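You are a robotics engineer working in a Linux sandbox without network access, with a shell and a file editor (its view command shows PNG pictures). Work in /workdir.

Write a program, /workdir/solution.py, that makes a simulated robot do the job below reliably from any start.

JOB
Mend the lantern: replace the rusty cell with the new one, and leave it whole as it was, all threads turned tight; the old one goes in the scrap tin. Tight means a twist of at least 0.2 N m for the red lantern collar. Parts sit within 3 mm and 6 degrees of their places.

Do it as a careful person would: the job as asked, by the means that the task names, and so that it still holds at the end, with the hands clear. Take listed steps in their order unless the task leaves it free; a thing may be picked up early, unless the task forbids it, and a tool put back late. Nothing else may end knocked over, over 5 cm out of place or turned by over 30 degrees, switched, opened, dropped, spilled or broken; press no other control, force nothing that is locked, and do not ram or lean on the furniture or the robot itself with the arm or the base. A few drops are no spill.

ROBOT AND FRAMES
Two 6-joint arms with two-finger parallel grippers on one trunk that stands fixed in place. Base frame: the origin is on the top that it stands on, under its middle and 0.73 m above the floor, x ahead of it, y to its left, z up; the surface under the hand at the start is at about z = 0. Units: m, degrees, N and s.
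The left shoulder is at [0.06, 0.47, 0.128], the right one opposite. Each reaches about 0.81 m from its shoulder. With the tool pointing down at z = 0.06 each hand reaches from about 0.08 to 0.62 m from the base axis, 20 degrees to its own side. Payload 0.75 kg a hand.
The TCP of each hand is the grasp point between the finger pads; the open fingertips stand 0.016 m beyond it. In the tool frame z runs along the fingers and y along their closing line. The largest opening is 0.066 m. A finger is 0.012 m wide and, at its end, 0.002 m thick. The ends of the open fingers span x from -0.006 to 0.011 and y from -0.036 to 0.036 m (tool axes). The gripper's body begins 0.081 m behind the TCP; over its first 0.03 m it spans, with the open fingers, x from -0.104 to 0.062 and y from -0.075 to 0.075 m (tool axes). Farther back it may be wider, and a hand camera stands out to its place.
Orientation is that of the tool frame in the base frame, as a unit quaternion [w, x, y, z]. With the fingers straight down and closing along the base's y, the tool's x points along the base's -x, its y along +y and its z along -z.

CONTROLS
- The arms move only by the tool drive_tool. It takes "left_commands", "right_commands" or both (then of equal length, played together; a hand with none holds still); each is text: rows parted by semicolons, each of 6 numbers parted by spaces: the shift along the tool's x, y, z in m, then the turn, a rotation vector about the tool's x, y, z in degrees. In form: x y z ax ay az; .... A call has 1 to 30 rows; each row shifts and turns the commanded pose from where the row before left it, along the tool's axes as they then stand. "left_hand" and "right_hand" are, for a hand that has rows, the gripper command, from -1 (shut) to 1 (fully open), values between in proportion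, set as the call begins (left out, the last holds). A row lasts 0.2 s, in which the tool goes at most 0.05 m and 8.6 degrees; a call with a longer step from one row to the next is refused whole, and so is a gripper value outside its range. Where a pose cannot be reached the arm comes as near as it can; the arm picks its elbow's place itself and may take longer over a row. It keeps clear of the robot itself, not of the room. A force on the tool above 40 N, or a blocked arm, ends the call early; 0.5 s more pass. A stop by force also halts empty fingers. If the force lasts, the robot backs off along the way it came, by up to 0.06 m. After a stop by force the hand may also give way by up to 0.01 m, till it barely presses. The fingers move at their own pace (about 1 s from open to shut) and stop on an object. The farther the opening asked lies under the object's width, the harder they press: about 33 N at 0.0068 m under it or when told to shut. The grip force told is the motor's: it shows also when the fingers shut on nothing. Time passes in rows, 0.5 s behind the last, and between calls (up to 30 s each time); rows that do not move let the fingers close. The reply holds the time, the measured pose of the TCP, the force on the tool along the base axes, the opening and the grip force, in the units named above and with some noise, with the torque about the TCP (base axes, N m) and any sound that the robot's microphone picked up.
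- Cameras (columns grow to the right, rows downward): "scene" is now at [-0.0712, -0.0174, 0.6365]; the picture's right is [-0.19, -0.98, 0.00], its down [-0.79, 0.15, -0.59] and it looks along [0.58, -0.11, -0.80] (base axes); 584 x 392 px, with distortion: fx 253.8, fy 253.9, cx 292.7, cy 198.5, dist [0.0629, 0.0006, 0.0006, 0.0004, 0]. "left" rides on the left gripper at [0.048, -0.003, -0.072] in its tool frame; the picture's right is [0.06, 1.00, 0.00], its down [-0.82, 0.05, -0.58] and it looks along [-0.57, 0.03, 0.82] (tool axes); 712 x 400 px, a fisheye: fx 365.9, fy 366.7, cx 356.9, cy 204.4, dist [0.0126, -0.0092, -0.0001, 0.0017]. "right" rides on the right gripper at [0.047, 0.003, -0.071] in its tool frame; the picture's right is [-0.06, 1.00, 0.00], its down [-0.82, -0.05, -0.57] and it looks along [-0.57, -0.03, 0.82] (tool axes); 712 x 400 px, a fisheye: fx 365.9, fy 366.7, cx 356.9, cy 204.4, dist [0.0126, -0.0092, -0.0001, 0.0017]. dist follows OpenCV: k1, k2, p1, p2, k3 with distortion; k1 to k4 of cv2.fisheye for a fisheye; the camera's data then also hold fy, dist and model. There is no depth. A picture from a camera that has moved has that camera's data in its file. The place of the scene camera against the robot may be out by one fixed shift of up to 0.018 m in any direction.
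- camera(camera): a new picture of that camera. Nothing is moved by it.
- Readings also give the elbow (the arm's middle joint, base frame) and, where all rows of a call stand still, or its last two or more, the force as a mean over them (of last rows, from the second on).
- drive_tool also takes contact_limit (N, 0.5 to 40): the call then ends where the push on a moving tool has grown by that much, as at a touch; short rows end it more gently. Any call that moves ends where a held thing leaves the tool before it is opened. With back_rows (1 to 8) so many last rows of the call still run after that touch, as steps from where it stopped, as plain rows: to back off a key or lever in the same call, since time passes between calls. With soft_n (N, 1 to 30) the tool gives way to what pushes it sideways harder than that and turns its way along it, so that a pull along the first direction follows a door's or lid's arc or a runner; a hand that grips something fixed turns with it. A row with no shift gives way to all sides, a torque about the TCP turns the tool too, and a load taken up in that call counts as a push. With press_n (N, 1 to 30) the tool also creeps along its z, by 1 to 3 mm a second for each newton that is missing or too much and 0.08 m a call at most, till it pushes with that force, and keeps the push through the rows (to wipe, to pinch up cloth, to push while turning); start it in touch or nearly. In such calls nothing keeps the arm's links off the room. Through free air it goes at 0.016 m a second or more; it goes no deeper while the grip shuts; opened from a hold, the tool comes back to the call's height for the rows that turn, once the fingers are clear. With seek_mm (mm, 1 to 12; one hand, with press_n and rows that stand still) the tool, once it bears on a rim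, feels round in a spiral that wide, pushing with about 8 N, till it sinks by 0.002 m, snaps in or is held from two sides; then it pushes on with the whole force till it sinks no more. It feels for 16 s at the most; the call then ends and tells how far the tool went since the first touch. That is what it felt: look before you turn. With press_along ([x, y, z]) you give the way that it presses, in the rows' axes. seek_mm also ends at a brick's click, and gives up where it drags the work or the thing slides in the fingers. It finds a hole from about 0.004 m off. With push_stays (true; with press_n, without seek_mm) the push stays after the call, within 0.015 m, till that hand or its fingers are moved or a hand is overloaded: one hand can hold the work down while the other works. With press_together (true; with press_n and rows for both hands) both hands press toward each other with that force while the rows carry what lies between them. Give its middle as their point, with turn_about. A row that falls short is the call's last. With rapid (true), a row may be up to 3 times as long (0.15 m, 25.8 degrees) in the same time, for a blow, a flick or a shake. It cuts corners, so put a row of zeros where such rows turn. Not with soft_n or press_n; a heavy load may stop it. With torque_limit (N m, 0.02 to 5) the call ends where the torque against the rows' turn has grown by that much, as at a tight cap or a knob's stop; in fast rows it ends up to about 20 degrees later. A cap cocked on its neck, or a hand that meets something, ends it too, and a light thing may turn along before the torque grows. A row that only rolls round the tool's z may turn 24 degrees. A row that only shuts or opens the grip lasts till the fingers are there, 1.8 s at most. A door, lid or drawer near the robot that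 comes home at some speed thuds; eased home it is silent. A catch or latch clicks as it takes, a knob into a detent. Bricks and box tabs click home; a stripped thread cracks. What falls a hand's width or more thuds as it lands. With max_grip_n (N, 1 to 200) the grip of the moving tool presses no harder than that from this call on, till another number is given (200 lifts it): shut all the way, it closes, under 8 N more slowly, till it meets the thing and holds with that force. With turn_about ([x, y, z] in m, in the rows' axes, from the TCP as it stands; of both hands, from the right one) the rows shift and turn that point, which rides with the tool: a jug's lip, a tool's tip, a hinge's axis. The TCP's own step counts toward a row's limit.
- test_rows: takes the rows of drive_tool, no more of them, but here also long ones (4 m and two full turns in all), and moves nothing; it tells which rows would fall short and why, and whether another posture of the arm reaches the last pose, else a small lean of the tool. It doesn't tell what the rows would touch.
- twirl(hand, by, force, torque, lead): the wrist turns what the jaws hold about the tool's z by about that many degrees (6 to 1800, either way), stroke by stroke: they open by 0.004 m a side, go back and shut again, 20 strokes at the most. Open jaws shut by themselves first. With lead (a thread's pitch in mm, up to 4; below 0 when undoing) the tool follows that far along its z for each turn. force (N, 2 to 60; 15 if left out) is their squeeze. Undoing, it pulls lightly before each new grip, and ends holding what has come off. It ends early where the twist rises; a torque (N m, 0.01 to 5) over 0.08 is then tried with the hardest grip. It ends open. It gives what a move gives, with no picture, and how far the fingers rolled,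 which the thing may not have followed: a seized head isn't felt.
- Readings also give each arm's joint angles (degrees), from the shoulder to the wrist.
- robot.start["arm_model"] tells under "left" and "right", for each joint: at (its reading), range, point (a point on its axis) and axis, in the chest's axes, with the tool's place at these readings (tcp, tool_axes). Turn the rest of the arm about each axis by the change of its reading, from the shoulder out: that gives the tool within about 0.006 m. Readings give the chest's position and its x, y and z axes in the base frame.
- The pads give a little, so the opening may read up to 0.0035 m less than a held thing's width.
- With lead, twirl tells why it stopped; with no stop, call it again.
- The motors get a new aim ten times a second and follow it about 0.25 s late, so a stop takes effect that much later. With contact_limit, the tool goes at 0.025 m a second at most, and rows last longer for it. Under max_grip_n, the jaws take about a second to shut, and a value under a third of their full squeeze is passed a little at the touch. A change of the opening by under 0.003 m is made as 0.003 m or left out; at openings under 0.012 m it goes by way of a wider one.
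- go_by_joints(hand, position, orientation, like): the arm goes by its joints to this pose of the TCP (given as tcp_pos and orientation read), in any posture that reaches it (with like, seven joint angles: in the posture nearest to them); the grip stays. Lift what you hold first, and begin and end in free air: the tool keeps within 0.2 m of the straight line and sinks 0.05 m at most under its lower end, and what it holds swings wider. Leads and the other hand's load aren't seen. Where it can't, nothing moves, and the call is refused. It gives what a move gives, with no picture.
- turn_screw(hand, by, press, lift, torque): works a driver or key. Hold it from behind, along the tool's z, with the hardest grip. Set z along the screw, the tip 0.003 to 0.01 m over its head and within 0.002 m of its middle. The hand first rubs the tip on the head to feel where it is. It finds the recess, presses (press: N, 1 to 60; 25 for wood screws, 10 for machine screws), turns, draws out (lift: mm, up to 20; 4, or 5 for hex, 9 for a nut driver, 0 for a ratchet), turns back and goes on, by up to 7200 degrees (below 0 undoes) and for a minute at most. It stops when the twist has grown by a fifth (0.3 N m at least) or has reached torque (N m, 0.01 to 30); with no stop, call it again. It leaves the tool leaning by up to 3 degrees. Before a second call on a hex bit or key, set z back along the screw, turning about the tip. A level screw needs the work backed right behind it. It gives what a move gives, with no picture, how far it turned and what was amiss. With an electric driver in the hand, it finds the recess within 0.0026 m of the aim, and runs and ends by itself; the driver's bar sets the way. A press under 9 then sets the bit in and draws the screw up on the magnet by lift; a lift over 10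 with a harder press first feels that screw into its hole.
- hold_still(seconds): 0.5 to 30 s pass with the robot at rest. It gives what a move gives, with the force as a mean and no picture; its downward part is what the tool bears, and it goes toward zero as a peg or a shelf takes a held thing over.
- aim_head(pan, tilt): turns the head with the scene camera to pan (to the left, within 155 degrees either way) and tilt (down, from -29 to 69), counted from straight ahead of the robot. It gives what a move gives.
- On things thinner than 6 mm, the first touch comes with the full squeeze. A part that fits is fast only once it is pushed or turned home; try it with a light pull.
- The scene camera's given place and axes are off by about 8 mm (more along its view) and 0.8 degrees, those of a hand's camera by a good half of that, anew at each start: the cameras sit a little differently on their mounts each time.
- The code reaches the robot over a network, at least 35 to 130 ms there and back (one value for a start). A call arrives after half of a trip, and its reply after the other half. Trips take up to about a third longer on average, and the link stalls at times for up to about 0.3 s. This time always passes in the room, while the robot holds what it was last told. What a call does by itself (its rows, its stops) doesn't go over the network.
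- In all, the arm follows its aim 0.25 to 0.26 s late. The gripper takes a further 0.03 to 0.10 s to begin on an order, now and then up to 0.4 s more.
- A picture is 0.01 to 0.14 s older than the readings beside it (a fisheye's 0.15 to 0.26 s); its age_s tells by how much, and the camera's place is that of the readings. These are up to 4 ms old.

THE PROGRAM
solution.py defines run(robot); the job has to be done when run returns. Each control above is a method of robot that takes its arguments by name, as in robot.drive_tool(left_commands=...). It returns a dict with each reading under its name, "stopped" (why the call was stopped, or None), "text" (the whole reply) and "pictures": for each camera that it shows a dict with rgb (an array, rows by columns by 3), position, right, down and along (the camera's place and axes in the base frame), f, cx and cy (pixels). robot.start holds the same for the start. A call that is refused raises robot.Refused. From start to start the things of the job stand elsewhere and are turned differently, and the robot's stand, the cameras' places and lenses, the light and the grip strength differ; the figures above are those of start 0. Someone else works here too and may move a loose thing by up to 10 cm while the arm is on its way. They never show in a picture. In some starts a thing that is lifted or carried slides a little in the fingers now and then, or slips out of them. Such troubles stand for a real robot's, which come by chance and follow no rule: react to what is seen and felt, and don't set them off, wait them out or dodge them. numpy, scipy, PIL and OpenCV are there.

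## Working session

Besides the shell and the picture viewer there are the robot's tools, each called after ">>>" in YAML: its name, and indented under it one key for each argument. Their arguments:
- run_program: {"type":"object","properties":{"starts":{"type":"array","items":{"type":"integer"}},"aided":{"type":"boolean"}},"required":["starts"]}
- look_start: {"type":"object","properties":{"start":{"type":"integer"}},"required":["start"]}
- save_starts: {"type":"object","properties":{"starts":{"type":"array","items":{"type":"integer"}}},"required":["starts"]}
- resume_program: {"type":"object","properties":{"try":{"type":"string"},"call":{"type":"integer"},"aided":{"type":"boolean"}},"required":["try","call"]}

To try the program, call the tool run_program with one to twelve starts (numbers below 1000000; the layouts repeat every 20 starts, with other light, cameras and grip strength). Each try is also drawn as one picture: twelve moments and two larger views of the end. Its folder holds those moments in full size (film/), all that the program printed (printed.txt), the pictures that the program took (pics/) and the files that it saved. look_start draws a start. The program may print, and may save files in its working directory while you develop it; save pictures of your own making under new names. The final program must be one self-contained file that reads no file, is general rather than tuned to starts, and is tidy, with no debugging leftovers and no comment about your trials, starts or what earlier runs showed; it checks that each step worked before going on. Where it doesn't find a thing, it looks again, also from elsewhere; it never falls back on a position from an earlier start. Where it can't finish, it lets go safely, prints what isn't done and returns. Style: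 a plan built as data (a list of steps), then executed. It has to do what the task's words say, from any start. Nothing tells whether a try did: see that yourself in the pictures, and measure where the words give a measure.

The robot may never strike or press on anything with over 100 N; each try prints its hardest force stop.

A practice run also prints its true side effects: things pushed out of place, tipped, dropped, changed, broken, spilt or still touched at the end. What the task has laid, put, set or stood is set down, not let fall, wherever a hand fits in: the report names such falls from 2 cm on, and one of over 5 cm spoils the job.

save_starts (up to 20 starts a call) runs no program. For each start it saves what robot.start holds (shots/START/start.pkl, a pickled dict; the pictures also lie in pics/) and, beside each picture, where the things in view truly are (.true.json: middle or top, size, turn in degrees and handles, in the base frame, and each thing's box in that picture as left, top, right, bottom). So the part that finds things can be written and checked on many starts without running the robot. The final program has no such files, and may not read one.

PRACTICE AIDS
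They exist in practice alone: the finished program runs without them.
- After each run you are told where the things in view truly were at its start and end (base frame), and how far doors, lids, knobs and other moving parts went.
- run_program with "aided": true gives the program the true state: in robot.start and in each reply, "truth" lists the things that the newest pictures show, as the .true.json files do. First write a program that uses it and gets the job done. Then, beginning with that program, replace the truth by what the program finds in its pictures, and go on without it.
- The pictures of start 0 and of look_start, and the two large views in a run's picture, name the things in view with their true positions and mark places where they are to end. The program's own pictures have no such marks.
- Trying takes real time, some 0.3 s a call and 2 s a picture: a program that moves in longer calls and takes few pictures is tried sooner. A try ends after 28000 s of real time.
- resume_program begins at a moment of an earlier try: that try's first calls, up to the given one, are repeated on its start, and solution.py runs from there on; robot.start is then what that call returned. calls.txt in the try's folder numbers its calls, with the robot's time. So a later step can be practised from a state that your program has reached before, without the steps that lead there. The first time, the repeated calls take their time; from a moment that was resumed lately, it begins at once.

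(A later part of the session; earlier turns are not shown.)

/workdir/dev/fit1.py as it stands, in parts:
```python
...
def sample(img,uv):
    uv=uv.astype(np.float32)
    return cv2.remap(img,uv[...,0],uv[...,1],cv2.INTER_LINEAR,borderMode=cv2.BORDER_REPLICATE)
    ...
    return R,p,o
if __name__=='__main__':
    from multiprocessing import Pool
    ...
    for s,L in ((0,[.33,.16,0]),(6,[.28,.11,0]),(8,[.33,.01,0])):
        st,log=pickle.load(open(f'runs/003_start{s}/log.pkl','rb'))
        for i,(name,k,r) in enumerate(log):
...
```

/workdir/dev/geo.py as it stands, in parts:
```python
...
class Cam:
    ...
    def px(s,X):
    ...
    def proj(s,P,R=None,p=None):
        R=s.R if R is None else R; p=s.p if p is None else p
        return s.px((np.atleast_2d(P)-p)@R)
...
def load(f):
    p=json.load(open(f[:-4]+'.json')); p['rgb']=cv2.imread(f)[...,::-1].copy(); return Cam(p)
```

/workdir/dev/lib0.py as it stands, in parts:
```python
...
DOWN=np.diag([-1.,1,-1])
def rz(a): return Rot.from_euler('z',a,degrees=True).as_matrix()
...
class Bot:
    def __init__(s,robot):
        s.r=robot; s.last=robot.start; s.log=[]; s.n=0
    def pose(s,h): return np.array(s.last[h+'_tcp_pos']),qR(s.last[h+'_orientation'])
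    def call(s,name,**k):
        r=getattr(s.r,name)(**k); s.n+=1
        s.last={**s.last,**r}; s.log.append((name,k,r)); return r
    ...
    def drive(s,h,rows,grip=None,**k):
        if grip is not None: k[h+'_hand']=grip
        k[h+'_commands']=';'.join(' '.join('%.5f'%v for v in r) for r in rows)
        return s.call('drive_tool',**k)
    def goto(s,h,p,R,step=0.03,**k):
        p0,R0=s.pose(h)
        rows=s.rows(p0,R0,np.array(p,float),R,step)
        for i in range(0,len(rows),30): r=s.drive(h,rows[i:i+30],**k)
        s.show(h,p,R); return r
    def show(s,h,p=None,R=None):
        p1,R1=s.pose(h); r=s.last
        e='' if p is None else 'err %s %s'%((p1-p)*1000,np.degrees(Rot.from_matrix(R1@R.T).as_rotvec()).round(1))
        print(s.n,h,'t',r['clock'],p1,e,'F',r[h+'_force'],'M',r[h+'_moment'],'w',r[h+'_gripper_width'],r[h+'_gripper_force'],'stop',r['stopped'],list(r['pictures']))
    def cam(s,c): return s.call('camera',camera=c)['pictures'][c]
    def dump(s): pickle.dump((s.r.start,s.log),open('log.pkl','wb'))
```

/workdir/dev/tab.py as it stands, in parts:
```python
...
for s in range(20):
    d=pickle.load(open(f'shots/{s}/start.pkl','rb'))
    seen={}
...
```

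View /workdir/dev/m.png

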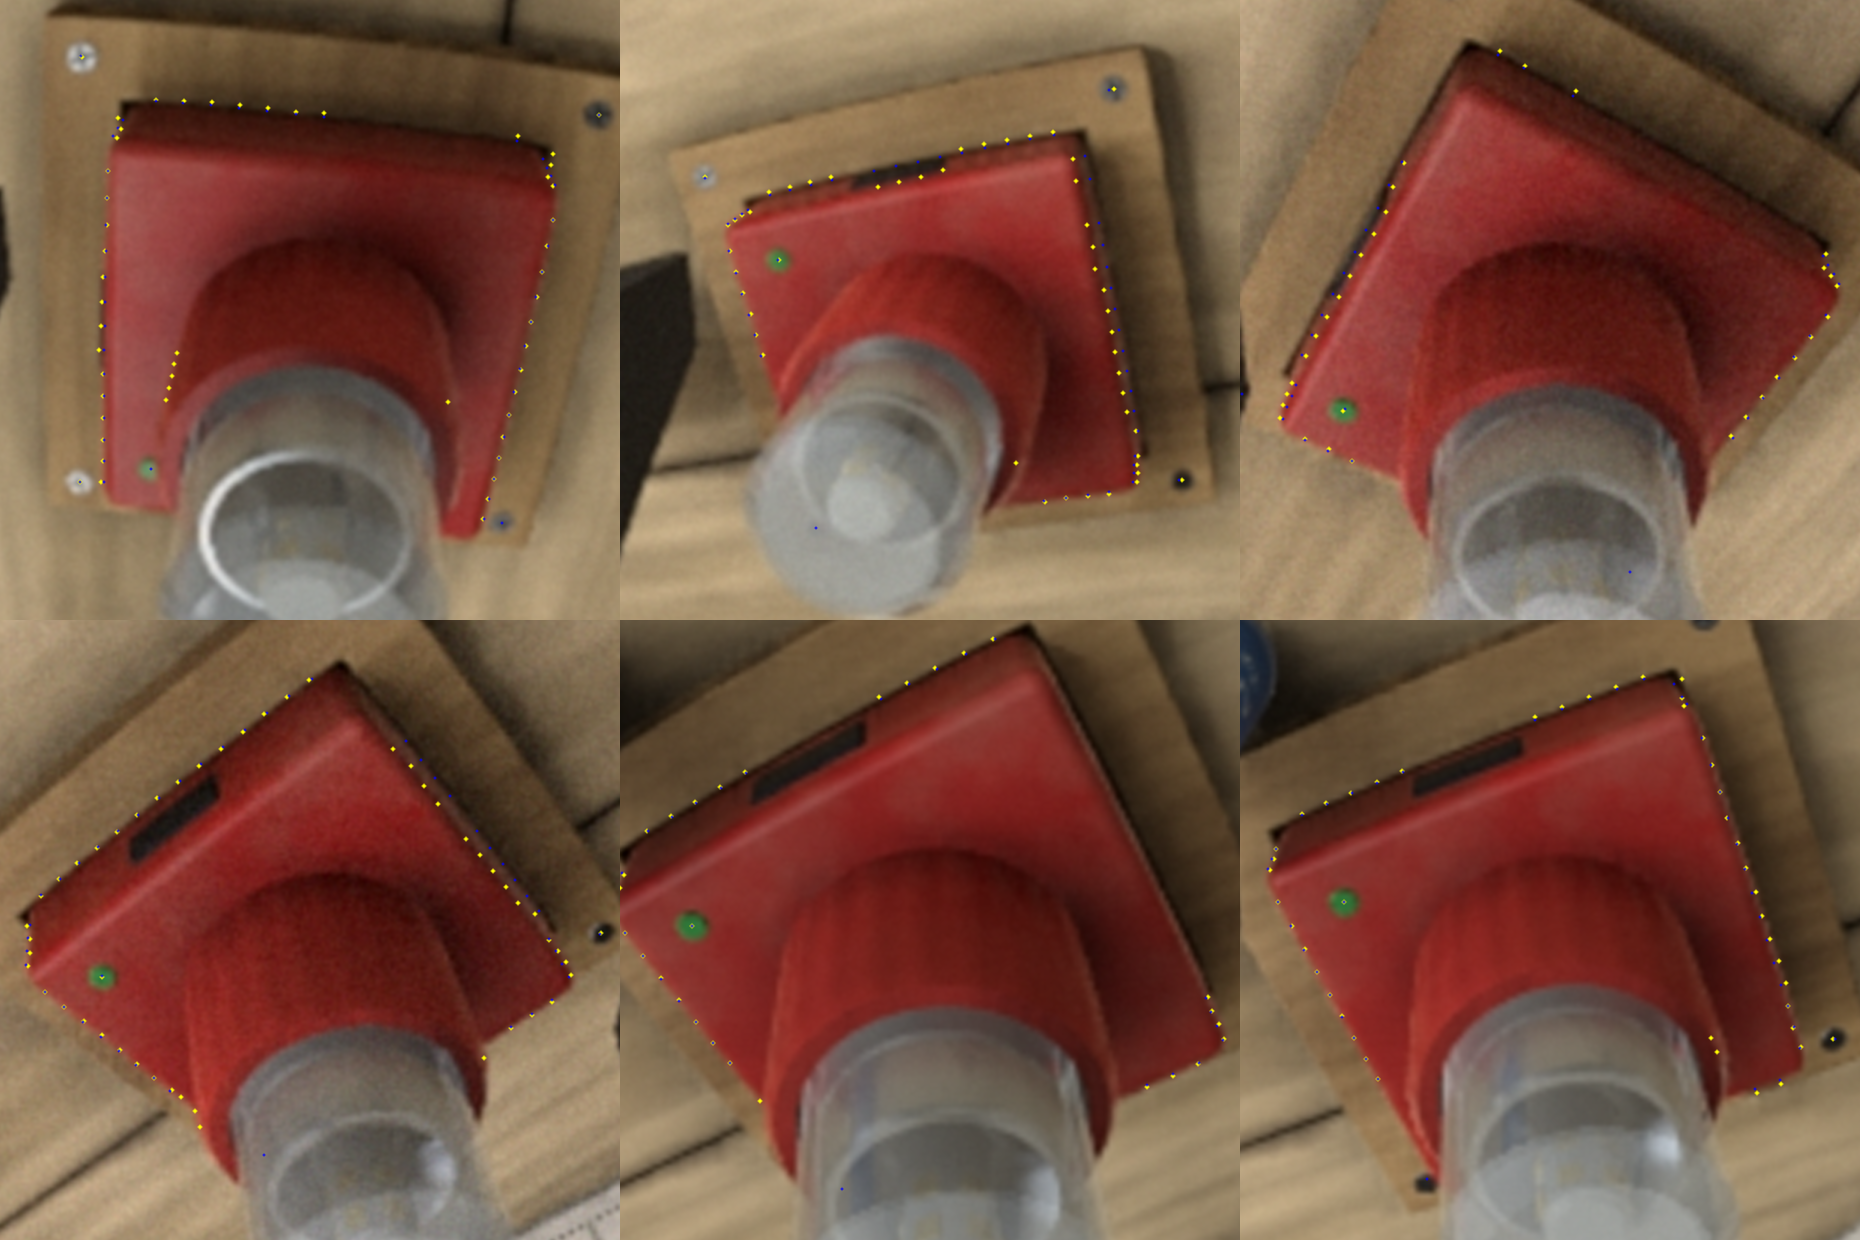

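```bash
cd /workdir; cat > dev/kin.py <<'E'
import sys;sys.path.insert(0,'dev')
from geo import *
from scipy.optimize import least_squares
def qR(q): return Rot.from_quat([q[1],q[2],q[3],q[0]]).as_matrix()
J=[0,1,3,4,5,6]
def fk(m,q):
    R=np.eye(3);t=np.zeros(3);pts=[];ax=[]
    for j in J:
        a=np.array(m['axis'][j]);a/=np.linalg.norm(a);p=np.array(m['point'][j])+[0,0,.128]
        pts.append(R@p+t);ax.append(R@a)
        D=Rot.from_rotvec(a*np.radians(q[j]-m['at'][j])).as_matrix()
        t=t+R@(p-D@p);R=R@D
    return R@np.array(m['tool_axes']).T,R@(np.array(m['tcp'])+[0,0,.128])+t,np.array(pts),np.array(ax)
E
cat > dev/k1.py <<'E'
import sys;sys.path.insert(0,'dev')
from kin import *
data=pickle.load(open('dev/d1.pkl','rb'))
SC=57/55
for s in (0,6,8):
  for h in ('left','right'):
    D=[d for d in data if d['s']==s and d['h']==h];m=D[0]['model'][h]
    for d in D:
        d['q']=np.array(d['read'][h+'_joint angles']);d['Rt'],d['pt'],d['pts'],d['ax']=fk(m,d['q'])
        Rr=qR(d['read'][h+'_orientation']);pr=np.array(d['read'][h+'_tcp_pos'])
        d['fe']=d['pt']-pr;d['Rr']=Rr
        d['he']=Rr.T@(d['cam'].p-pr)
        d['P']=(d['p']-[0,0,.011])*SC+[0,0,.011]+d['L']
        com=[(d['pts'][1]+d['pts'][2])/2,(d['pts'][2]+d['pts'][4])/2,d['pts'][4]*.6+.4*d['pt']];ms=[1.2,1.,1.]
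        d['tau']=np.array([sum(ms[i]*np.cross(com[i]-d['pts'][j],[0,0,-9.8])@d['ax'][j] for i in range([0,0,1,2,2,2][j],3)) for j in range(6)])
    print(s,h,'fkerr',np.abs([d['fe'] for d in D]).max(0)*1000,'he',np.mean([d['he'] for d in D],0),np.std([d['he'] for d in D],0)*1000)
    def f(x,mode,raw=False):
        out=[]
        for d in D:
            dq=x[:6].copy()
            if mode>0: dq[1:5]+=x[15:19]*d['tau'][1:5]
            R=d['cam'].R@Rot.from_rotvec(x[6:9]).as_matrix();p=d['cam'].p+d['Rr']@x[9:12]
            for j in range(5,-1,-1):
                M=Rot.from_rotvec(d['ax'][j]*dq[j]).as_matrix();R=M@R;p=M@(p-d['pts'][j])+d['pts'][j]
            e=Rot.from_matrix(d['R']@R.T).as_rotvec()
            Lp=p+R@d['R'].T@(d['L']+[0,0,.02]-d['P'])
            out.append(np.r_[np.degrees(e)/.3,(Lp-d['L']-[0,0,.02]-x[12:15])*1000])
        out=np.array(out)
        return out if raw else np.r_[out.ravel(),x[:6]/.05,x[6:9]/.01,x[9:12]/.005,x[12:15]/.0005,x[15:19]/.02]
    for mode in (0,1):
        x=least_squares(f,np.zeros(19),args=(mode,),loss='soft_l1').x;o=f(x,mode,True)
        print('  ',np.degrees(x[:6]).round(1),np.degrees(x[6:9]).round(1),(x[9:15]*1000).round(1),np.degrees(x[15:]).round(2),'rms deg',(o[:,:3].std(0)*.3).round(2),'mm',o[:,3:].std(0).round(2))
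    if s==0 and h=='left':
        for d,r in zip(D,o): print(d['q'][J],(r*[.3,.3,.3,1,1,1]).round(1))
E
time python3 dev/k1.py
```

```text
0 left fkerr [0.324  0.6089 0.5793] he [ 0.0487 -0.0025 -0.0723] [0.7559 0.9883 0.2803]
   [ 0.1  0.6 -0.2 -0.9  1.1  3.3] [-0.3 -0.1 -0.2] [  1.7  -0.7 -11.2  -3.6   0.6   0. ] [0. 0. 0. 0.] rms deg [0.68 0.84 0.52] mm [0.75 1.45 1.34]
   [-0.2  1.3 -0.4 -0.9  1.7  3. ] [-0.4 -0.1 -0.2] [ 1.8 -0.3 -8.  -0.8  0.3 -0. ] [-0.07 -0.16  1.35  0.39] rms deg [0.69 0.82 0.51] mm [0.83 1.36 1.25]
[56.7  3.6 97.9  0.  78.7 56.5] [ 0.2  0.1  0.1 -0.3 -1.6 -2.1]
[ 52.9   0.2 104.3  -0.3  76.3  23.2] [ 0.   0.6  0.5  0.5 -0.3 -0.4]
[ 46.4  -1.3 104.8   0.2  76.3 -13.9] [2.1 2.  0.4 0.7 0.4 0.3]
[ 42.4   1.3 101.1   0.1  77.5 -47.6] [-0.2  0.1 -0.   0.4  0.7  0.7]
[ 39.5   7.9  93.1   0.1  79.  -80.6] [ 0.  -0.5  0.9  0.1  1.4  0.4]
[ 41.7   3.1 100.1  -0.1  77.1 -48.6] [-0.   0.  -0.6 -0.4  1.4  0.2]
[ 46.8  -1.  104.1   0.1  76.9 -13.1] [ 1.5  1.5 -1.   0.4  0.4  0.1]
[ 52.7  -1.  104.3  -0.4  76.8  22.9] [-1.   0.2 -1.   0.7 -0.2 -0.6]
[56.9  2.7 99.6 -0.2 77.1 56.8] [ 0.1  0.  -0.4 -0.1 -0.4  0.3]
[58.3  9.6 90.8  0.1 79.8 88.3] [-0.6 -0.3 -0.6 -0.3  1.4 -1.1]
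[ 57.5  15.9  81.7   0.1  82.1 117.2] [ 0.1  0.1 -0.1 -1.   0.9  0.9]
[ 54.3  21.9  72.8   0.2  85.6 144.3] [ 0.4  0.9 -0.8 -0.9  1.4  0.3]
[ 56.9  17.4  81.    0.   82.3 117.5] [ 0.2  1.6  0.9 -2.2  0.2  1.7]
[58.4  9.3 91.   0.  79.5 88.4] [-0.7 -0.2  0.1 -0.1  1.7 -1.7]
[57.   3.2 99.  -0.1 77.4 56.6] [ 0.1  0.   0.5  0.1  0.2 -0.1]
[38.7  1.2 89.5 10.8 97.4  1.5] [ 1.6 -2.5 -0.5 -0.9 -4.1  3.4]
[45.7  3.6 89.8  3.1 91.2 -3.5] [-0.9 -0.5  0.4  1.4  2.1 -1.5]
[ 57.3  -8.2 106.2   0.4  76.7  46.8] [ 0.1  0.2 -0.2 -0.4  0.  -0.2]
[ 47.6 -17.2 122.4   2.6  58.9   0.8] [-0.6 -0.5  0.5 -0.2  0.2  0.8]
[ 73.8 -13.6 115.7 -11.2  72.   66.4] [-0.4  0.  -0.3 -0.5 -0.9  0.1]
[ 55.3  -8.1 112.9   2.3  68.4  41.6] [-0.  -0.2  0.   1.8 -3.  -1.8]
[ 63.7 -22.1 125.8 -11.2  63.4  30.8] [-0.3  0.2  0.3  0.3  0.2  1.4]
[ 74.6   0.5 104.7 -19.9  74.2  89.2] [ 0.1 -0.2 -0.7 -1.5 -1.7 -0.6]
[55.   3.6 97.3  0.5 85.1 32.1] [ 0.3 -0.6  0.4 -1.4 -0.7  0.1]
[ 59.5  -4.  108.8  -8.7  74.9  23.5] [-0.3  1.5 -0.5  0.8 -0.6 -2.4]
[ 45.   -5.4 100.2   9.7  84.4  25.4] [ 0.2  0.7 -0.3  0.7 -2.1 -0.3]
[ 51.2  -7.  100.5 -11.6  84.2 -37.6] [-0.2 -0.8  0.5 -0.8 -0.  -0.4]
[ 36.2 -29.2 132.6   7.3  57.3 -34. ] [ 0.3 -0.  -0.5 -0.4 -0.7  0.9]
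[ 40.2 -25.9 129.8   2.8  61.6 -26.4] [-1.  -0.2  0.2  0.5  0.7 -0.9]
[ 48.3 -13.6 118.1  -7.5  64.9 -30. ] [ 0.2  0.6 -0.   0.4 -0.8  0. ]
[ 43.3 -13.7 113.3  -7.9  70.9 -52.3] [-0.4  0.4  0.1 -0.4  1.3  2.6]
0 right fkerr [0.4405 0.4575 0.6296] he [ 0.0474  0.0033 -0.0729] [0.2004 0.36   0.1813]
   [ 0.8 -0.7  1.1 -0.6 -3.3 -1.6] [ 0.4 -0.  -0.1] [ 5.3  1.7 -5.8  0.1  0.2 -0. ] [0. 0. 0. 0.] rms deg [0.34 0.44 0.25] mm [0.97 1.5  1.22]
   [ 0.8 -1.5 -1.3 -0.7 -2.9 -1.5] [-0.   0.  -0.1] [ 4.   1.2 -4.3  0.1  0.1 -0. ] [ 0.06  0.58  1.55 -0.12] rms deg [0.35 0.41 0.24] mm [0.83 1.48 1.03]
6 left fkerr [0.5096 0.5209 0.4434] he [ 0.0476 -0.0036 -0.0712] [0.8294 0.7664 0.2949]
   [ 1.   0.3  0.5 -2.1 -2.1 -1. ] [0.2 0.  0.1] [ 14.5  -0.8 -11.2   0.3  -0.2   0. ] [0. 0. 0. 0.] rms deg [0.83 1.04 0.34] mm [0.86 0.82 1.11]
   [ 1.   0.1  0.7 -2.1 -2.  -1. ] [0.2 0.  0.1] [ 14.5  -0.8 -10.7   0.1   0.    0. ] [ 0.01 -0.05  0.66 -0.27] rms deg [0.82 1.04 0.34] mm [0.84 0.75 1.1 ]
6 right fkerr [0.3759 0.4751 0.8027] he [ 0.0473  0.0027 -0.0731] [0.3344 0.6067 0.2513]
   [ 0.3  0.5  0.4 -1.4 -1.2  1.8] [ 0.2 -0.2 -0. ] [-3.2 -3.   6.4  0.   0.   0. ] [0. 0. 0. 0.] rms deg [0.33 0.65 0.3 ] mm [1.24 1.36 0.88]
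   [ 0.4 -0.   0.2 -1.4 -1.   1.8] [-0.3 -0.1  0. ] [-5.2 -2.9  7.7 -0.   0.  -0. ] [0.02 0.11 2.18 0.56] rms deg [0.31 0.57 0.29] mm [1.08 1.36 0.84]
8 left fkerr [0.6051 0.5421 0.6045] he [ 0.0467 -0.0028 -0.0719] [0.4674 0.9327 0.3087]
   [ 1.1  0.7 -0.2 -2.7 -0.3 -0.4] [-0.4 -0.4 -0.2] [ 2.7 -1.  -3.2  0.3 -0.7  0.1] [0. 0. 0. 0.] rms deg [0.9  0.96 0.39] mm [1.06 0.74 1.07]
   [ 1.1  0.3  2.9 -2.8 -0.4 -0.4] [-0.3 -0.4 -0.2] [ 2.5 -1.  -2.1  0.1 -0.   0.1] [ 0.02 -0.63  0.71  0.29] rms deg [0.88 0.96 0.38] mm [1.02 0.76 1.02]
8 right fkerr [0.5329 0.439  0.5633] he [ 0.0467  0.0029 -0.0723] [0.2757 0.2799 0.3113]
   [-0.5  0.1  0.8  1.4 -1.1 -1.1] [0.1 0.4 0.2] [3.6 0.9 0.9 0.1 0.1 0. ] [0. 0. 0. 0.] rms deg [0.29 0.33 0.19] mm [1.33 1.15 0.71]
   [-0.6 -0.3 -0.1  1.5 -1.  -1.1] [-0.3  0.4  0.2] [ 1.7  1.   0.6  0.   0.  -0. ] [ 0.05  0.27  1.55 -0.04] rms deg [0.31 0.3  0.17] mm [1.17 1.13 0.54]
real	0m9.800s
user	0m9.732s
sys	0m0.145s
```

```bash
cd /workdir; ls runs/003_start0/pics/ | grep png | tail -30 | tr '\n' ' '; python3 - <<'E'
import cv2,numpy as np,pickle
st,log=pickle.load(open('runs/003_start0/log.pkl','rb'))
ims=[r['pictures']['right']['rgb'] for n,k,r in log if n=='camera' and k['camera']=='right'][-6:]
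print([list(r) for n,k,r in log if n=='camera'][0])
lut=(255*(np.arange(256)/255)**.5).astype(np.uint8)
o=[cv2.resize(lut[i][...,::-1],None,fx=1.3,fy=1.3,interpolation=cv2.INTER_CUBIC) for i in (ims[0],ims[2],ims[4],ims[5])]
cv2.imwrite('dev/m.png',np.vstack([np.hstack(o[:2]),np.hstack(o[2:])]))
E
```

```text
067_left.png 069_left.png 071_left.png 075_left.png 077_left.png 079_left.png 082_left.png 084_left.png 086_left.png 091_right.png 093_right.png 096_right.png 098_right.png 100_right.png 102_right.png 104_right.png 106_right.png 109_right.png 111_right.png 113_right.png 115_right.png 118_right.png 120_right.png 124_right.png 126_right.png 128_right.png 130_right.png 133_right.png 135_right.png 137_scene.png ['stopped', 'text', 'taken', 'truth', 'pictures']
```

View /workdir/dev/m.png

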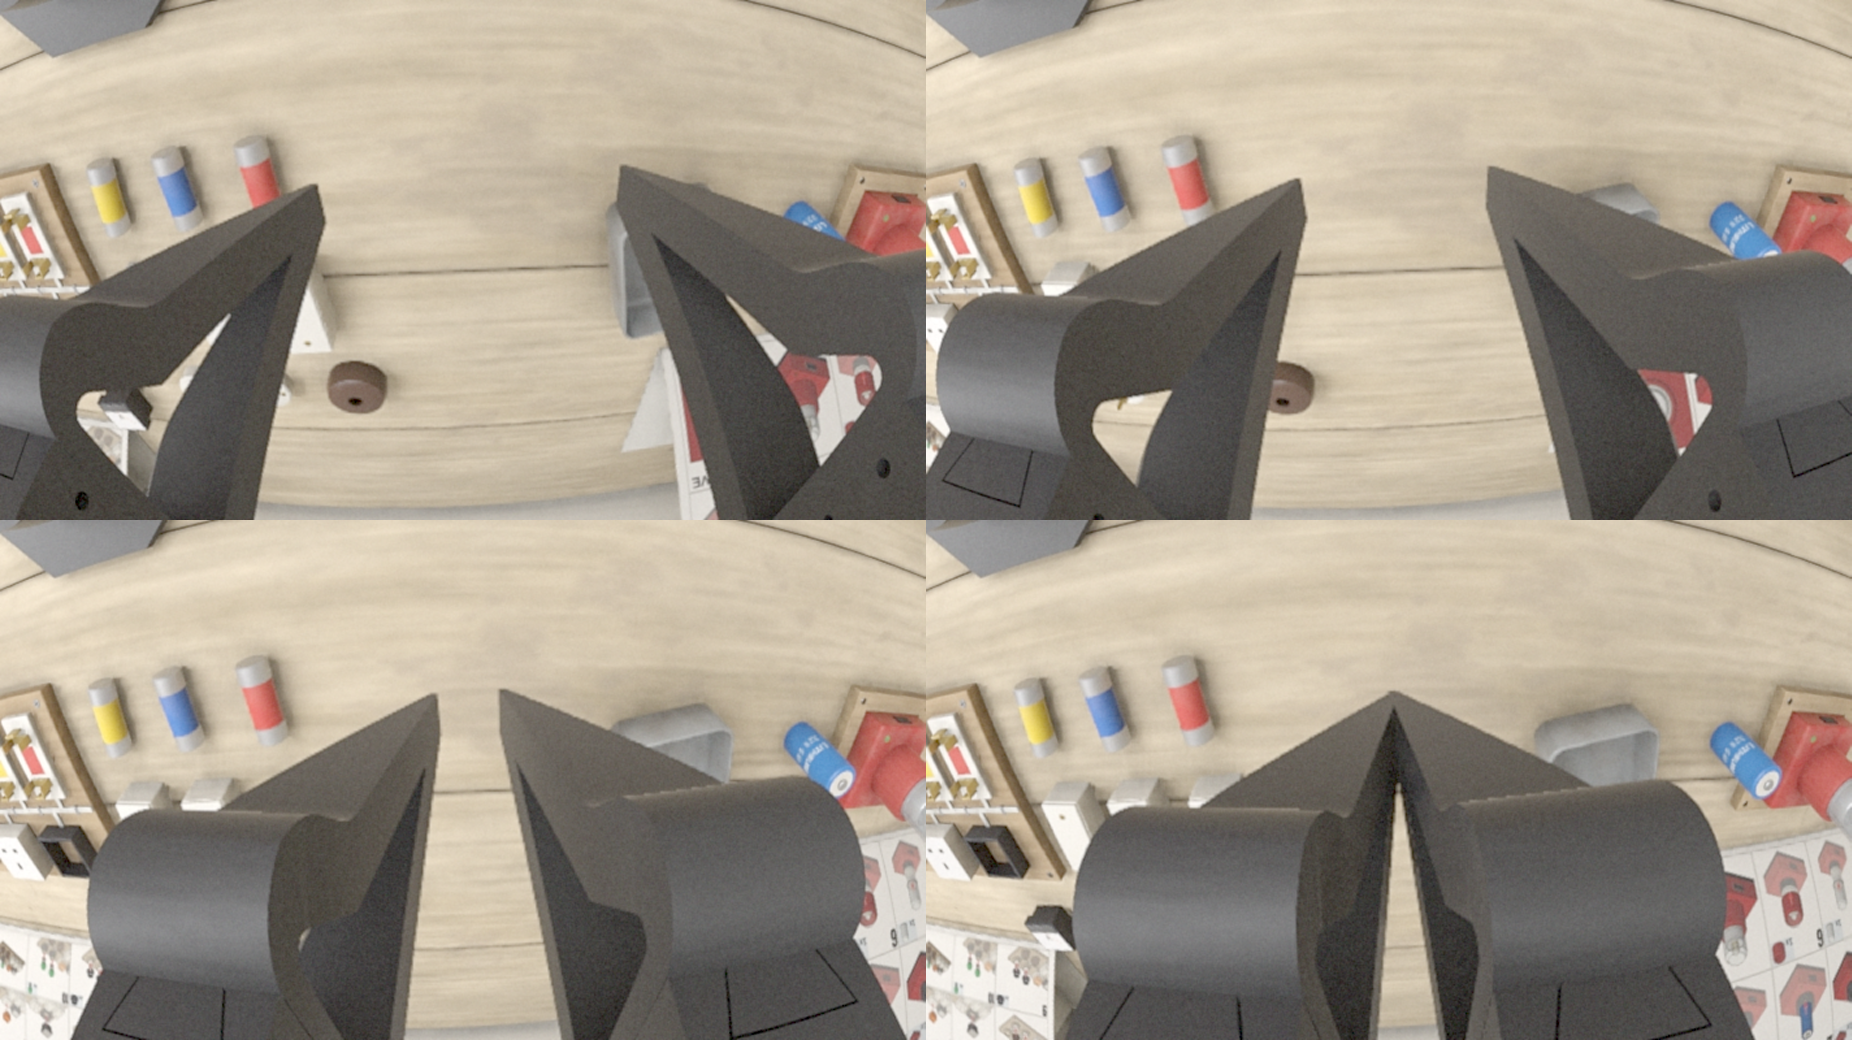

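```bash
cd /workdir; cat > dev/fing.py <<'E'
import sys;sys.path.insert(0,'dev')
from kin import *
from fit1 import sample
from scipy.sparse import lil_matrix
# edges of +y finger, y from half opening
F=np.array([[[.006,.002,.016],[.016,.022,-.012]],[[.006,0,.016],[-.006,0,.016]],[[-.006,0,.016],[-.014,.002,-.045]]])
T=[np.linspace(.1,1,12),np.linspace(.2,.8,4),np.linspace(.08,1,14)]
K=np.concatenate([[i]*len(t) for i,t in enumerate(T)]);TT=np.concatenate(T)
def pts(F,w):
    P=F[K,0]+(F[K,1]-F[K,0])*TT[:,None]+[0,w/2,0];D=F[K,1]-F[K,0]
    return np.r_[P,P*[1,-1,1]],np.r_[D,D*[1,-1,1]]
SG=np.r_[np.where(K==0,1,-1),-np.where(K==0,1,-1)]
def uvn(cam,R,p,F,w):
    P,D=pts(F,w);uv=cam.proj(P,R,p);t=cam.proj(P+D*.01,R,p)-uv;n=np.c_[t[:,1],-t[:,0]];n/=np.linalg.norm(n,axis=1)[:,None]
    return uv,n*SG[:,None]
def edges(g,uv,n,reach):
    t=np.arange(-reach-3,reach+3.01,.5);pr=sample(g,uv[:,None]+n[:,None]*t[None,:,None])
    q=(pr[:,8:-4]-pr[:,4:-8])/(pr[:,4:-8]+20)*(pr[:,:-12]<75)*(pr[:,12:]>80)*np.exp(-.5*(t[6:-6]/(reach+1))**2)
    e=uv+n*t[6:-6][q.argmax(1)][:,None];t=np.arange(-3,3.01,.5)
    for i in range(2):
        pr=sample(g,e[:,None]+n[:,None]*t[None,:,None]);f=np.clip((pr-pr[:,:1])/(pr[:,-1:]-pr[:,:1]+1e-3),0,1)
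        e=e+n*(3-(f[:,1:]+f[:,:-1]).sum(1)*.25)[:,None]
    return e,(q.max(1)>.3)&(e[:,1]<g.shape[0]-4)
def coarse(cam,R,p,F,w):
    g=cv2.GaussianBlur(np.clip((cam.rgb.max(2).astype(np.float32)-55)/40,0,1),(0,0),3)
    P,_=pts(F,w);_,n=uvn(cam,R,p,F,w)
    d=np.stack(np.meshgrid(np.arange(-14,15,1.5),np.arange(-14,15,1.5),np.arange(-22,23,2)),-1).reshape(-1,3)*1e-3@R.T
    uv=cam.px(((P[None]-p-d[:,None])@R).reshape(-1,3)).reshape(len(d),-1,2)
    return p+d[(sample(g,uv+5*n)-sample(g,uv-5*n)).sum(1).argmax()]
if __name__=='__main__':
    S=[]
    def add(r,pics,ws):
        h,c=pics[0];Rr=qR(r[h+'_orientation']);S.append(dict(cams=[c for _,c in pics],ws=ws,R0=Rr.T@c.R,p0=Rr.T@(c.p-r[h+'_tcp_pos']),h=h))
    for s in range(20):
        r=pickle.load(open(f'shots/{s}/start.pkl','rb'))
        for h in ('left','right'):
            pics=[(h,Cam(r['pictures'][h]))];ws=[.066]
            if s in (0,6,8):
                st,log=pickle.load(open(f'runs/003_start{s}/log.pkl','rb'))
                for i,(n,k,q) in enumerate(log):
                    if n=='camera' and k['camera']==h and log[i-1][1].get(h+'_hand',-1)>-.7: pics.append((h,Cam(q['pictures'][h])));ws.append(log[i-1][2][h+'_gripper_width'])
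            add(r,pics,ws)
    print(np.array([np.r_[s['p0']*1000,s['cams'][0].f,s['cams'][0].c] for s in S[:16]]))
    for s in S: s['R']=s['R0'];s['p']=coarse(s['cams'][0],s['R0'],s['p0'],F,.066)
    F0=F.copy()
    for reach in (25,15,8,4,3,3):
        for s in S:
            s['o']=[]
            for c,w in zip(s['cams'],s['ws']):
                uv,n=uvn(c,s['R'],s['p'],F,w);e,ok=edges(c.rgb.max(2).astype(np.float32),uv,n,reach)
                if w<.03: ok&=np.tile((K!=0)|(TT<.6),2)
                s['o'].append((e,n,ok))
        def f(x):
            Fx=F0+x[:18].reshape(3,2,3);out=[np.r_[x[:18]/.006,(Fx[1,:,2]-.016)/1e-4,(Fx[1,0,0]-.006)/3e-4,(Fx[1,1,0]+.006)/3e-4,x[[2,5,14,17]]/3e-4]]
            for j,s in enumerate(S):
                y=x[18+6*j:24+6*j];R=s['R0']@Rot.from_rotvec(y[:3]).as_matrix();p=s['p0']+s['R0']@y[3:]
                out.append(np.concatenate([y/[.005,.005,.005,.004,.004,.008]]+[((c.proj(pts(Fx,w)[0],R,p)-e)*n).sum(1)[ok]*2 for c,w,(e,n,ok) in zip(s['cams'],s['ws'],s['o'])]))
            return out
        x0=np.r_[(F-F0).ravel(),np.concatenate([np.r_[Rot.from_matrix(s['R0'].T@s['R']).as_rotvec(),s['R0'].T@(s['p']-s['p0'])] for s in S])]
        rs=f(x0);M=lil_matrix((sum(map(len,rs)),len(x0)));M[:,:18]=1;a=len(rs[0])
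        for j,r in enumerate(rs[1:]): M[a:a+len(r),18+6*j:24+6*j]=1;a+=len(r)
        r=least_squares(lambda x:np.concatenate(f(x)),x0,jac=lambda x:__import__('scipy.optimize._numdiff',fromlist=['x']).approx_derivative(lambda x:np.concatenate(f(x)),x,sparsity=M,method='2-point').toarray(),loss='soft_l1',x_scale=1e-3,max_nfev=15);x=r.x
        F=F0+x[:18].reshape(3,2,3)
        for j,s in enumerate(S):
            y=x[18+6*j:24+6*j];s['R']=s['R0']@Rot.from_rotvec(y[:3]).as_matrix();s['p']=s['p0']+s['R0']@y[3:]
        print(reach,np.median(abs(r.fun))/2,(F*1000).round(1).tolist())
    Y=x[18:].reshape(-1,6)*([57.3]*3+[1000]*3);print(Y.mean(0),Y.std(0))
    for i in (0,1,12,13,16,17): print(i//2,S[i]['h'],Y[i].round(2),((S[i]['p']-S[i]['p0'])*1000).round(1))
    print([round(float(np.std(r[6:]))/2,2) for r in f(x)[1:]]); print([len(r) for r in f(x)[1:]])
    pickle.dump(F,open('dev/F.pkl','wb'))
    ims=[]
    for s in S[:12:2]:
        c=s['cams'][0];im=cv2.resize(c.rgb[...,::-1],None,fx=2,fy=2)
        for e in c.proj(pts(F,.066)[0],s['R'],s['p']): cv2.circle(im,tuple((e*2+.5).round().astype(int)),2,(0,255,255),-1)
        ims.append(im[150:,250:1150])
    cv2.imwrite('dev/m.png',cv2.resize(np.vstack([np.hstack(ims[:3]),np.hstack(ims[3:])]),None,fx=.55,fy=.55,interpolation=cv2.INTER_AREA))
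E
time python3 dev/fing.py
```

```text
[[ 48.6277  -1.6179 -72.5326 365.9    366.7    356.9    204.4   ]
 [ 48.3201   2.6065 -72.6334 365.9    366.7    356.9    204.4   ]
 [ 46.4587  -2.3597 -72.1739 365.9    366.7    356.9    204.4   ]
 [ 47.5066   3.4083 -72.6729 365.9    366.7    356.9    204.4   ]
 [ 47.9258  -4.7193 -72.3644 365.9    366.7    356.9    204.4   ]
 [ 46.9694   2.2232 -73.2139 365.9    366.7    356.9    204.4   ]
 [ 48.9104  -2.8226 -71.8472 365.9    366.7    356.9    204.4   ]
 [ 47.8269   2.1628 -72.6386 365.9    366.7    356.9    204.4   ]
 [ 49.1637  -2.4181 -72.1365 365.9    366.7    356.9    204.4   ]
 [ 47.6203   2.4645 -72.9677 365.9    366.7    356.9    204.4   ]
 [ 45.8176  -3.9554 -72.3702 365.9    366.7    356.9    204.4   ]
 [ 47.066    2.9914 -73.2685 365.9    366.7    356.9    204.4   ]
 [ 48.5508  -3.524  -71.2526 365.9    366.7    356.9    204.4   ]
 [ 47.4735   2.2663 -72.8601 365.9    366.7    356.9    204.4   ]
 [ 48.8922  -4.0848 -71.6767 365.9    366.7    356.9    204.4   ]
 [ 47.0667   2.5582 -72.8667 365.9    366.7    356.9    204.4   ]]
25 0.26820772195118237 [[[9.3, 2.3, 14.0], [14.8, 14.8, -16.7]], [[6.0, -0.5, 17.7], [-5.9, 0.5, 15.8]], [[-2.8, 0.3, 16.5], [-22.7, 5.6, -44.7]]]
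15 0.14882746207789246 [[[8.4, 2.1, 16.2], [14.1, 14.7, -12.2]], [[5.9, -0.5, 16.6], [-5.9, 0.5, 15.9]], [[-1.9, 0.0, 16.0], [-24.2, 6.2, -45.0]]]
8 0.1417051019622244 [[[8.4, 2.0, 16.0], [14.0, 14.3, -12.0]], [[5.9, -0.4, 16.3], [-5.9, 0.5, 15.5]], [[-1.6, -0.0, 16.0], [-23.9, 6.2, -45.0]]]
4 0.14109135039047876 [[[8.4, 2.0, 16.0], [14.0, 14.3, -12.0]], [[5.9, -0.5, 16.3], [-5.9, 0.5, 15.7]], [[-1.7, -0.0, 16.0], [-23.9, 6.2, -45.0]]]
3 0.13816168299319737 [[[8.4, 2.0, 16.0], [13.9, 14.3, -12.0]], [[6.0, -0.5, 16.3], [-5.9, 0.5, 15.5]], [[-1.7, -0.0, 16.0], [-24.0, 6.2, -45.0]]]
3 0.14086769450813305 [[[8.4, 2.0, 16.0], [13.9, 14.3, -12.0]], [[5.9, -0.4, 16.3], [-5.9, 0.5, 15.5]], [[-1.7, -0.0, 16.0], [-23.9, 6.2, -45.0]]]
[-0.0135  0.0553 -0.0999 -1.2191 -0.0907  0.6768] [0.2358 0.3126 0.2725 2.9069 2.5989 5.9671]
0 left [-0.16  0.12 -0.1  -3.01  4.19 -4.7 ] [-0.9 -3.  -6.3]
0 right [-0.07 -0.15  0.18 -0.71  1.27 -2.95] [ 0.7 -0.7 -3.1]
6 left [  0.11   0.49  -0.1   -0.13  -6.19 -10.34] [11.  -0.8 -4.9]
6 right [-0.16  0.01  0.22 -4.21 -0.99 12.29] [-6.  -4.6 10.6]
8 left [-0.3  -0.11 -0.03 -0.94 -3.27  1.17] [ 1.9 -1.   2.8]
8 right [-0.03  0.14  0.23  0.48 -5.23  5.85] [0.9 0.5 7.8]
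[0.43, 0.45, 0.46, 0.71, 0.48, 0.71, 0.66, 0.44, 0.5, 0.56, 0.48, 0.5, 0.41, 0.49, 0.49, 0.44, 0.52, 0.48, 0.74, 0.55, 0.41, 0.51, 0.43, 0.51, 0.5, 0.49, 0.57, 0.6, 0.51, 0.38, 0.5, 0.51, 0.49, 0.48, 0.96, 0.48, 0.42, 0.52, 0.51, 0.57]
[318, 312, 63, 60, 63, 59, 61, 65, 62, 62, 64, 50, 318, 311, 66, 64, 313, 292, 60, 63, 66, 47, 63, 64, 62, 63, 59, 62, 62, 65, 62, 63, 61, 65, 61, 64, 64, 62, 61, 51]
real	0m18.814s
user	0m29.470s
sys	0m0.430s
```

View /workdir/dev/m.png

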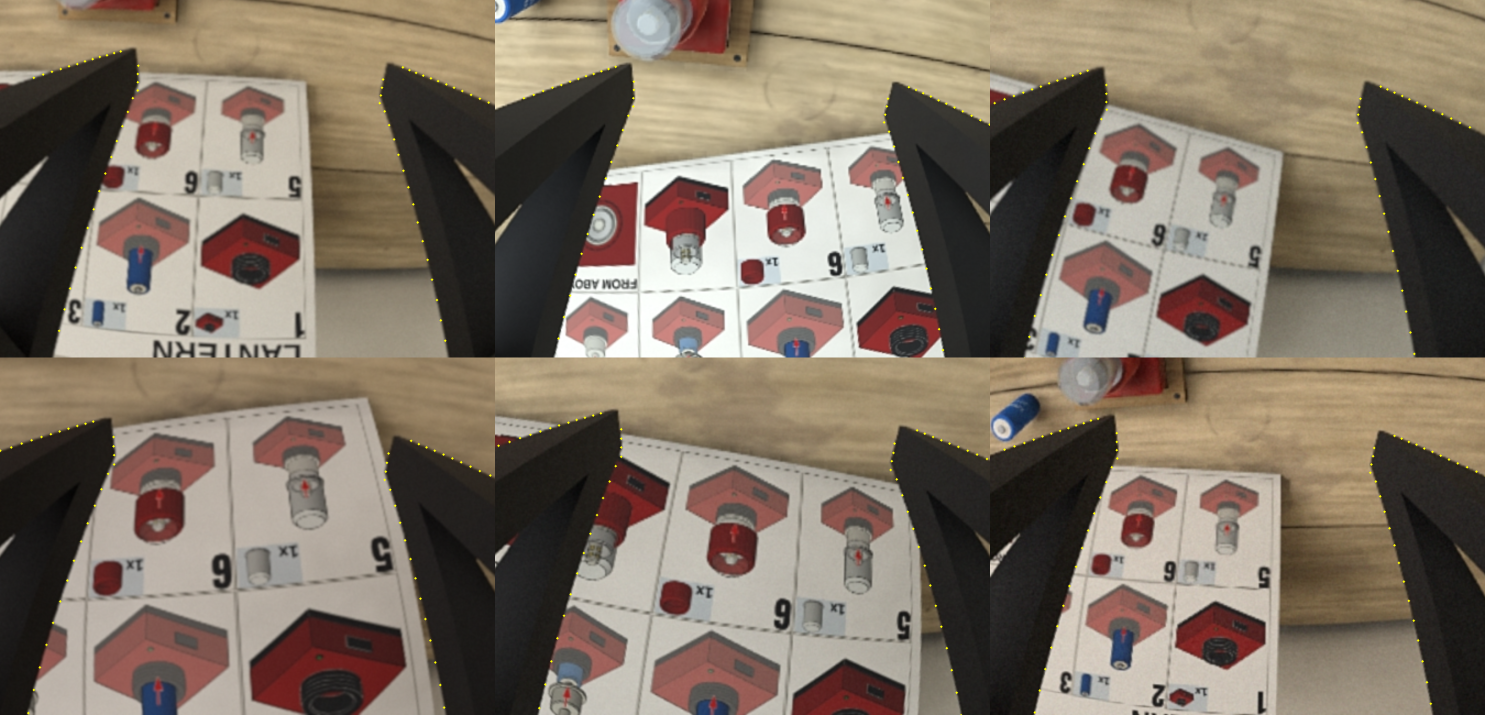

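```bash
cd /workdir; sed -i 's/        print(s.n,h,.t./        if s.loud: print(s.n,h,"t"/; s/s.log=\[\]; s.n=0/s.log=[]; s.n=0; s.loud=False/' dev/lib0.py; cat > dev/e3.py <<'E'
def truth(r,name):
    for t in (r['truth']['things'] if isinstance(r['truth'],dict) else r['truth']):
        if t['name']==name and 'centre' in t: return t
def run(robot):
    b=Bot(robot); rng=np.random.default_rng(1);Z=[np.zeros(6)]
    try:
        L=np.array(truth(robot.start,'red lantern collar')['centre']); L[2]=0
        b.goto('right',[0.25,-0.3,0.25],DOWN)
        b.goto('left',L+[-0.04,0.03,0.17],rz(-40)@DOWN)
        def pic(): b.call('hold_still',seconds=.5); b.cam('left')
        pic()
        for a in [20]*3+[-20]*6+[20]*3:
            b.drive('left',[[0,0,0,0,0,a/3]]*3); pic()
        for i in range(6):
            for sg in (1,-1):
                r=np.zeros(6); r[i]=sg*(0.02 if i<3 else 6)
                b.drive('left',[r,r*0,r*0,-r]); pic()
        for i in range(40):
            r=np.r_[rng.normal(0,.003,3),rng.normal(0,1,3)]
            b.drive('left',[r]); b.call('hold_still',seconds=.5)
            if i%4==0: b.cam('left')
        b.call('hold_still',seconds=5); b.call('hold_still',seconds=5)
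        for i in range(8):
            r=np.r_[rng.normal(0,.006,3),rng.normal(0,1,3)];b.drive('left',[r]);
            d=np.array([.006,.006,.006,1.5,1.5,1.5]);pts=[d*a for a in (0,1,-.8,.6,-.45,.3,-.15,0)]
            b.drive('left',list(np.diff(pts,axis=0))); b.call('hold_still',seconds=.5)
    finally: b.dump()
E
cat dev/lib0.py dev/e3.py > solution.py
```

```text
(no output)
```

>>> run_program:
  starts: [0,6]
  aided: true

```text
start 0: the program ran to its end; ended at 175 s after 192 calls; force stops 0; side effects: none; picture: runs/004_start0/film.png
truly, at the start (base frame, m): cell middle [0.319, 0.05, 0.035], turned 66.0 degrees; white light head middle [0.33, 0.16, 0.085], turned -90.0 degrees; silver reflector middle [0.33, 0.16, 0.09], turned -90.0 degrees; clear lantern globe middle [0.33, 0.16, 0.092], turned -90.0 degrees; red lantern collar middle [0.33, 0.16, 0.059], turned -90.0 degrees; scrap tin top [0.349, -0.082, 0.004], turned -166.0 degrees; scrap tin middle [0.349, -0.082, 0.02], turned -166.0 degrees; red lantern foot middle [0.329, 0.16, 0.028], turned -90.0 degrees; leaflet middle [0.554, 0.165, 0.133], turned -88.0 degrees; porcelain fuse cover middle [0.38, -0.36, 0.016], turned -86.0 degrees; red cartridge fuse middle [0.275, -0.368, 0.011], turned -86.0 degrees
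truly, at the end (base frame, m): cell middle [0.319, 0.05, 0.035], turned 66.0 degrees; white light head middle [0.33, 0.16, 0.085], turned -90.0 degrees; silver reflector middle [0.33, 0.16, 0.09], turned -90.0 degrees; clear lantern globe middle [0.33, 0.16, 0.092], turned -90.0 degrees; red lantern collar middle [0.33, 0.16, 0.059], turned -90.0 degrees; scrap tin top [0.349, -0.082, 0.004], turned -166.0 degrees; red lantern foot middle [0.329, 0.16, 0.028], turned -90.0 degrees; red cartridge fuse middle [0.275, -0.368, 0.011], turned -86.0 degrees; porcelain fuse cover middle [0.38, -0.36, 0.016], turned -86.0 degrees; blue cartridge fuse middle [0.275, -0.434, 0.011], turned -87.0 degrees; porcelain fuse cover middle [0.38, -0.43, 0.016], turned -88.0 degrees; leaflet middle [0.554, 0.165, 0.133], turned -88.0 degrees; yellow cartridge fuse middle [0.275, -0.5, 0.011], turned -95.0 degrees; porcelain fuse cover middle [0.38, -0.5, 0.016], turned -93.0 degrees; scrap tin middle [0.349, -0.082, 0.02], turned -166.0 degrees; brown switch dome middle [0.49, -0.335, 0.013], turned -90.0 degrees

start 6: the program ran to its end; ended at 192 s after 192 calls; force stops 0; side effects: none; picture: runs/004_start6/film.png
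truly, at the start (base frame, m): cell middle [0.366, -0.09, 0.035], turned 52.0 degrees; white light head middle [0.28, 0.11, 0.085], turned -90.0 degrees; silver reflector middle [0.28, 0.11, 0.09], turned -90.0 degrees; clear lantern globe middle [0.28, 0.11, 0.092], turned -90.0 degrees; red lantern collar middle [0.28, 0.11, 0.059], turned -90.0 degrees; scrap tin top [0.162, -0.064, 0.004], turned 26.0 degrees; leaflet middle [0.547, 0.201, 0.133], turned -94.0 degrees; red lantern foot middle [0.279, 0.11, 0.028], turned -90.0 degrees; scrap tin middle [0.162, -0.064, 0.02], turned 26.0 degrees; brown switch dome middle [0.44, -0.385, 0.013], turned -90.0 degrees; porcelain fuse cover middle [0.33, -0.41, 0.016], turned -86.0 degrees; red cartridge fuse middle [0.225, -0.418, 0.011], turned -86.0 degrees
truly, at the end (base frame, m): cell middle [0.366, -0.09, 0.035], turned 52.0 degrees; white light head middle [0.28, 0.11, 0.085], turned -90.0 degrees; silver reflector middle [0.28, 0.11, 0.09], turned -90.0 degrees; clear lantern globe middle [0.28, 0.11, 0.092], turned -90.0 degrees; red lantern collar middle [0.28, 0.11, 0.059], turned -90.0 degrees; scrap tin top [0.162, -0.064, 0.004], turned 26.0 degrees; red lantern foot middle [0.279, 0.11, 0.028], turned -90.0 degrees; porcelain fuse cover middle [0.33, -0.41, 0.016], turned -86.0 degrees; red cartridge fuse middle [0.225, -0.418, 0.011], turned -86.0 degrees; scrap tin middle [0.162, -0.064, 0.02], turned 26.0 degrees; porcelain fuse cover middle [0.33, -0.48, 0.016], turned -88.0 degrees; blue cartridge fuse middle [0.225, -0.484, 0.011], turned -87.0 degrees; brown switch dome middle [0.44, -0.385, 0.013], turned -90.0 degrees; yellow cartridge fuse middle [0.225, -0.55, 0.011], turned -95.0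 degrees; porcelain fuse cover middle [0.33, -0.55, 0.016], turned -93.0 degrees; porcelain tumbler switch middle [0.44, -0.47, 0.02], turned -90.0 degrees
```

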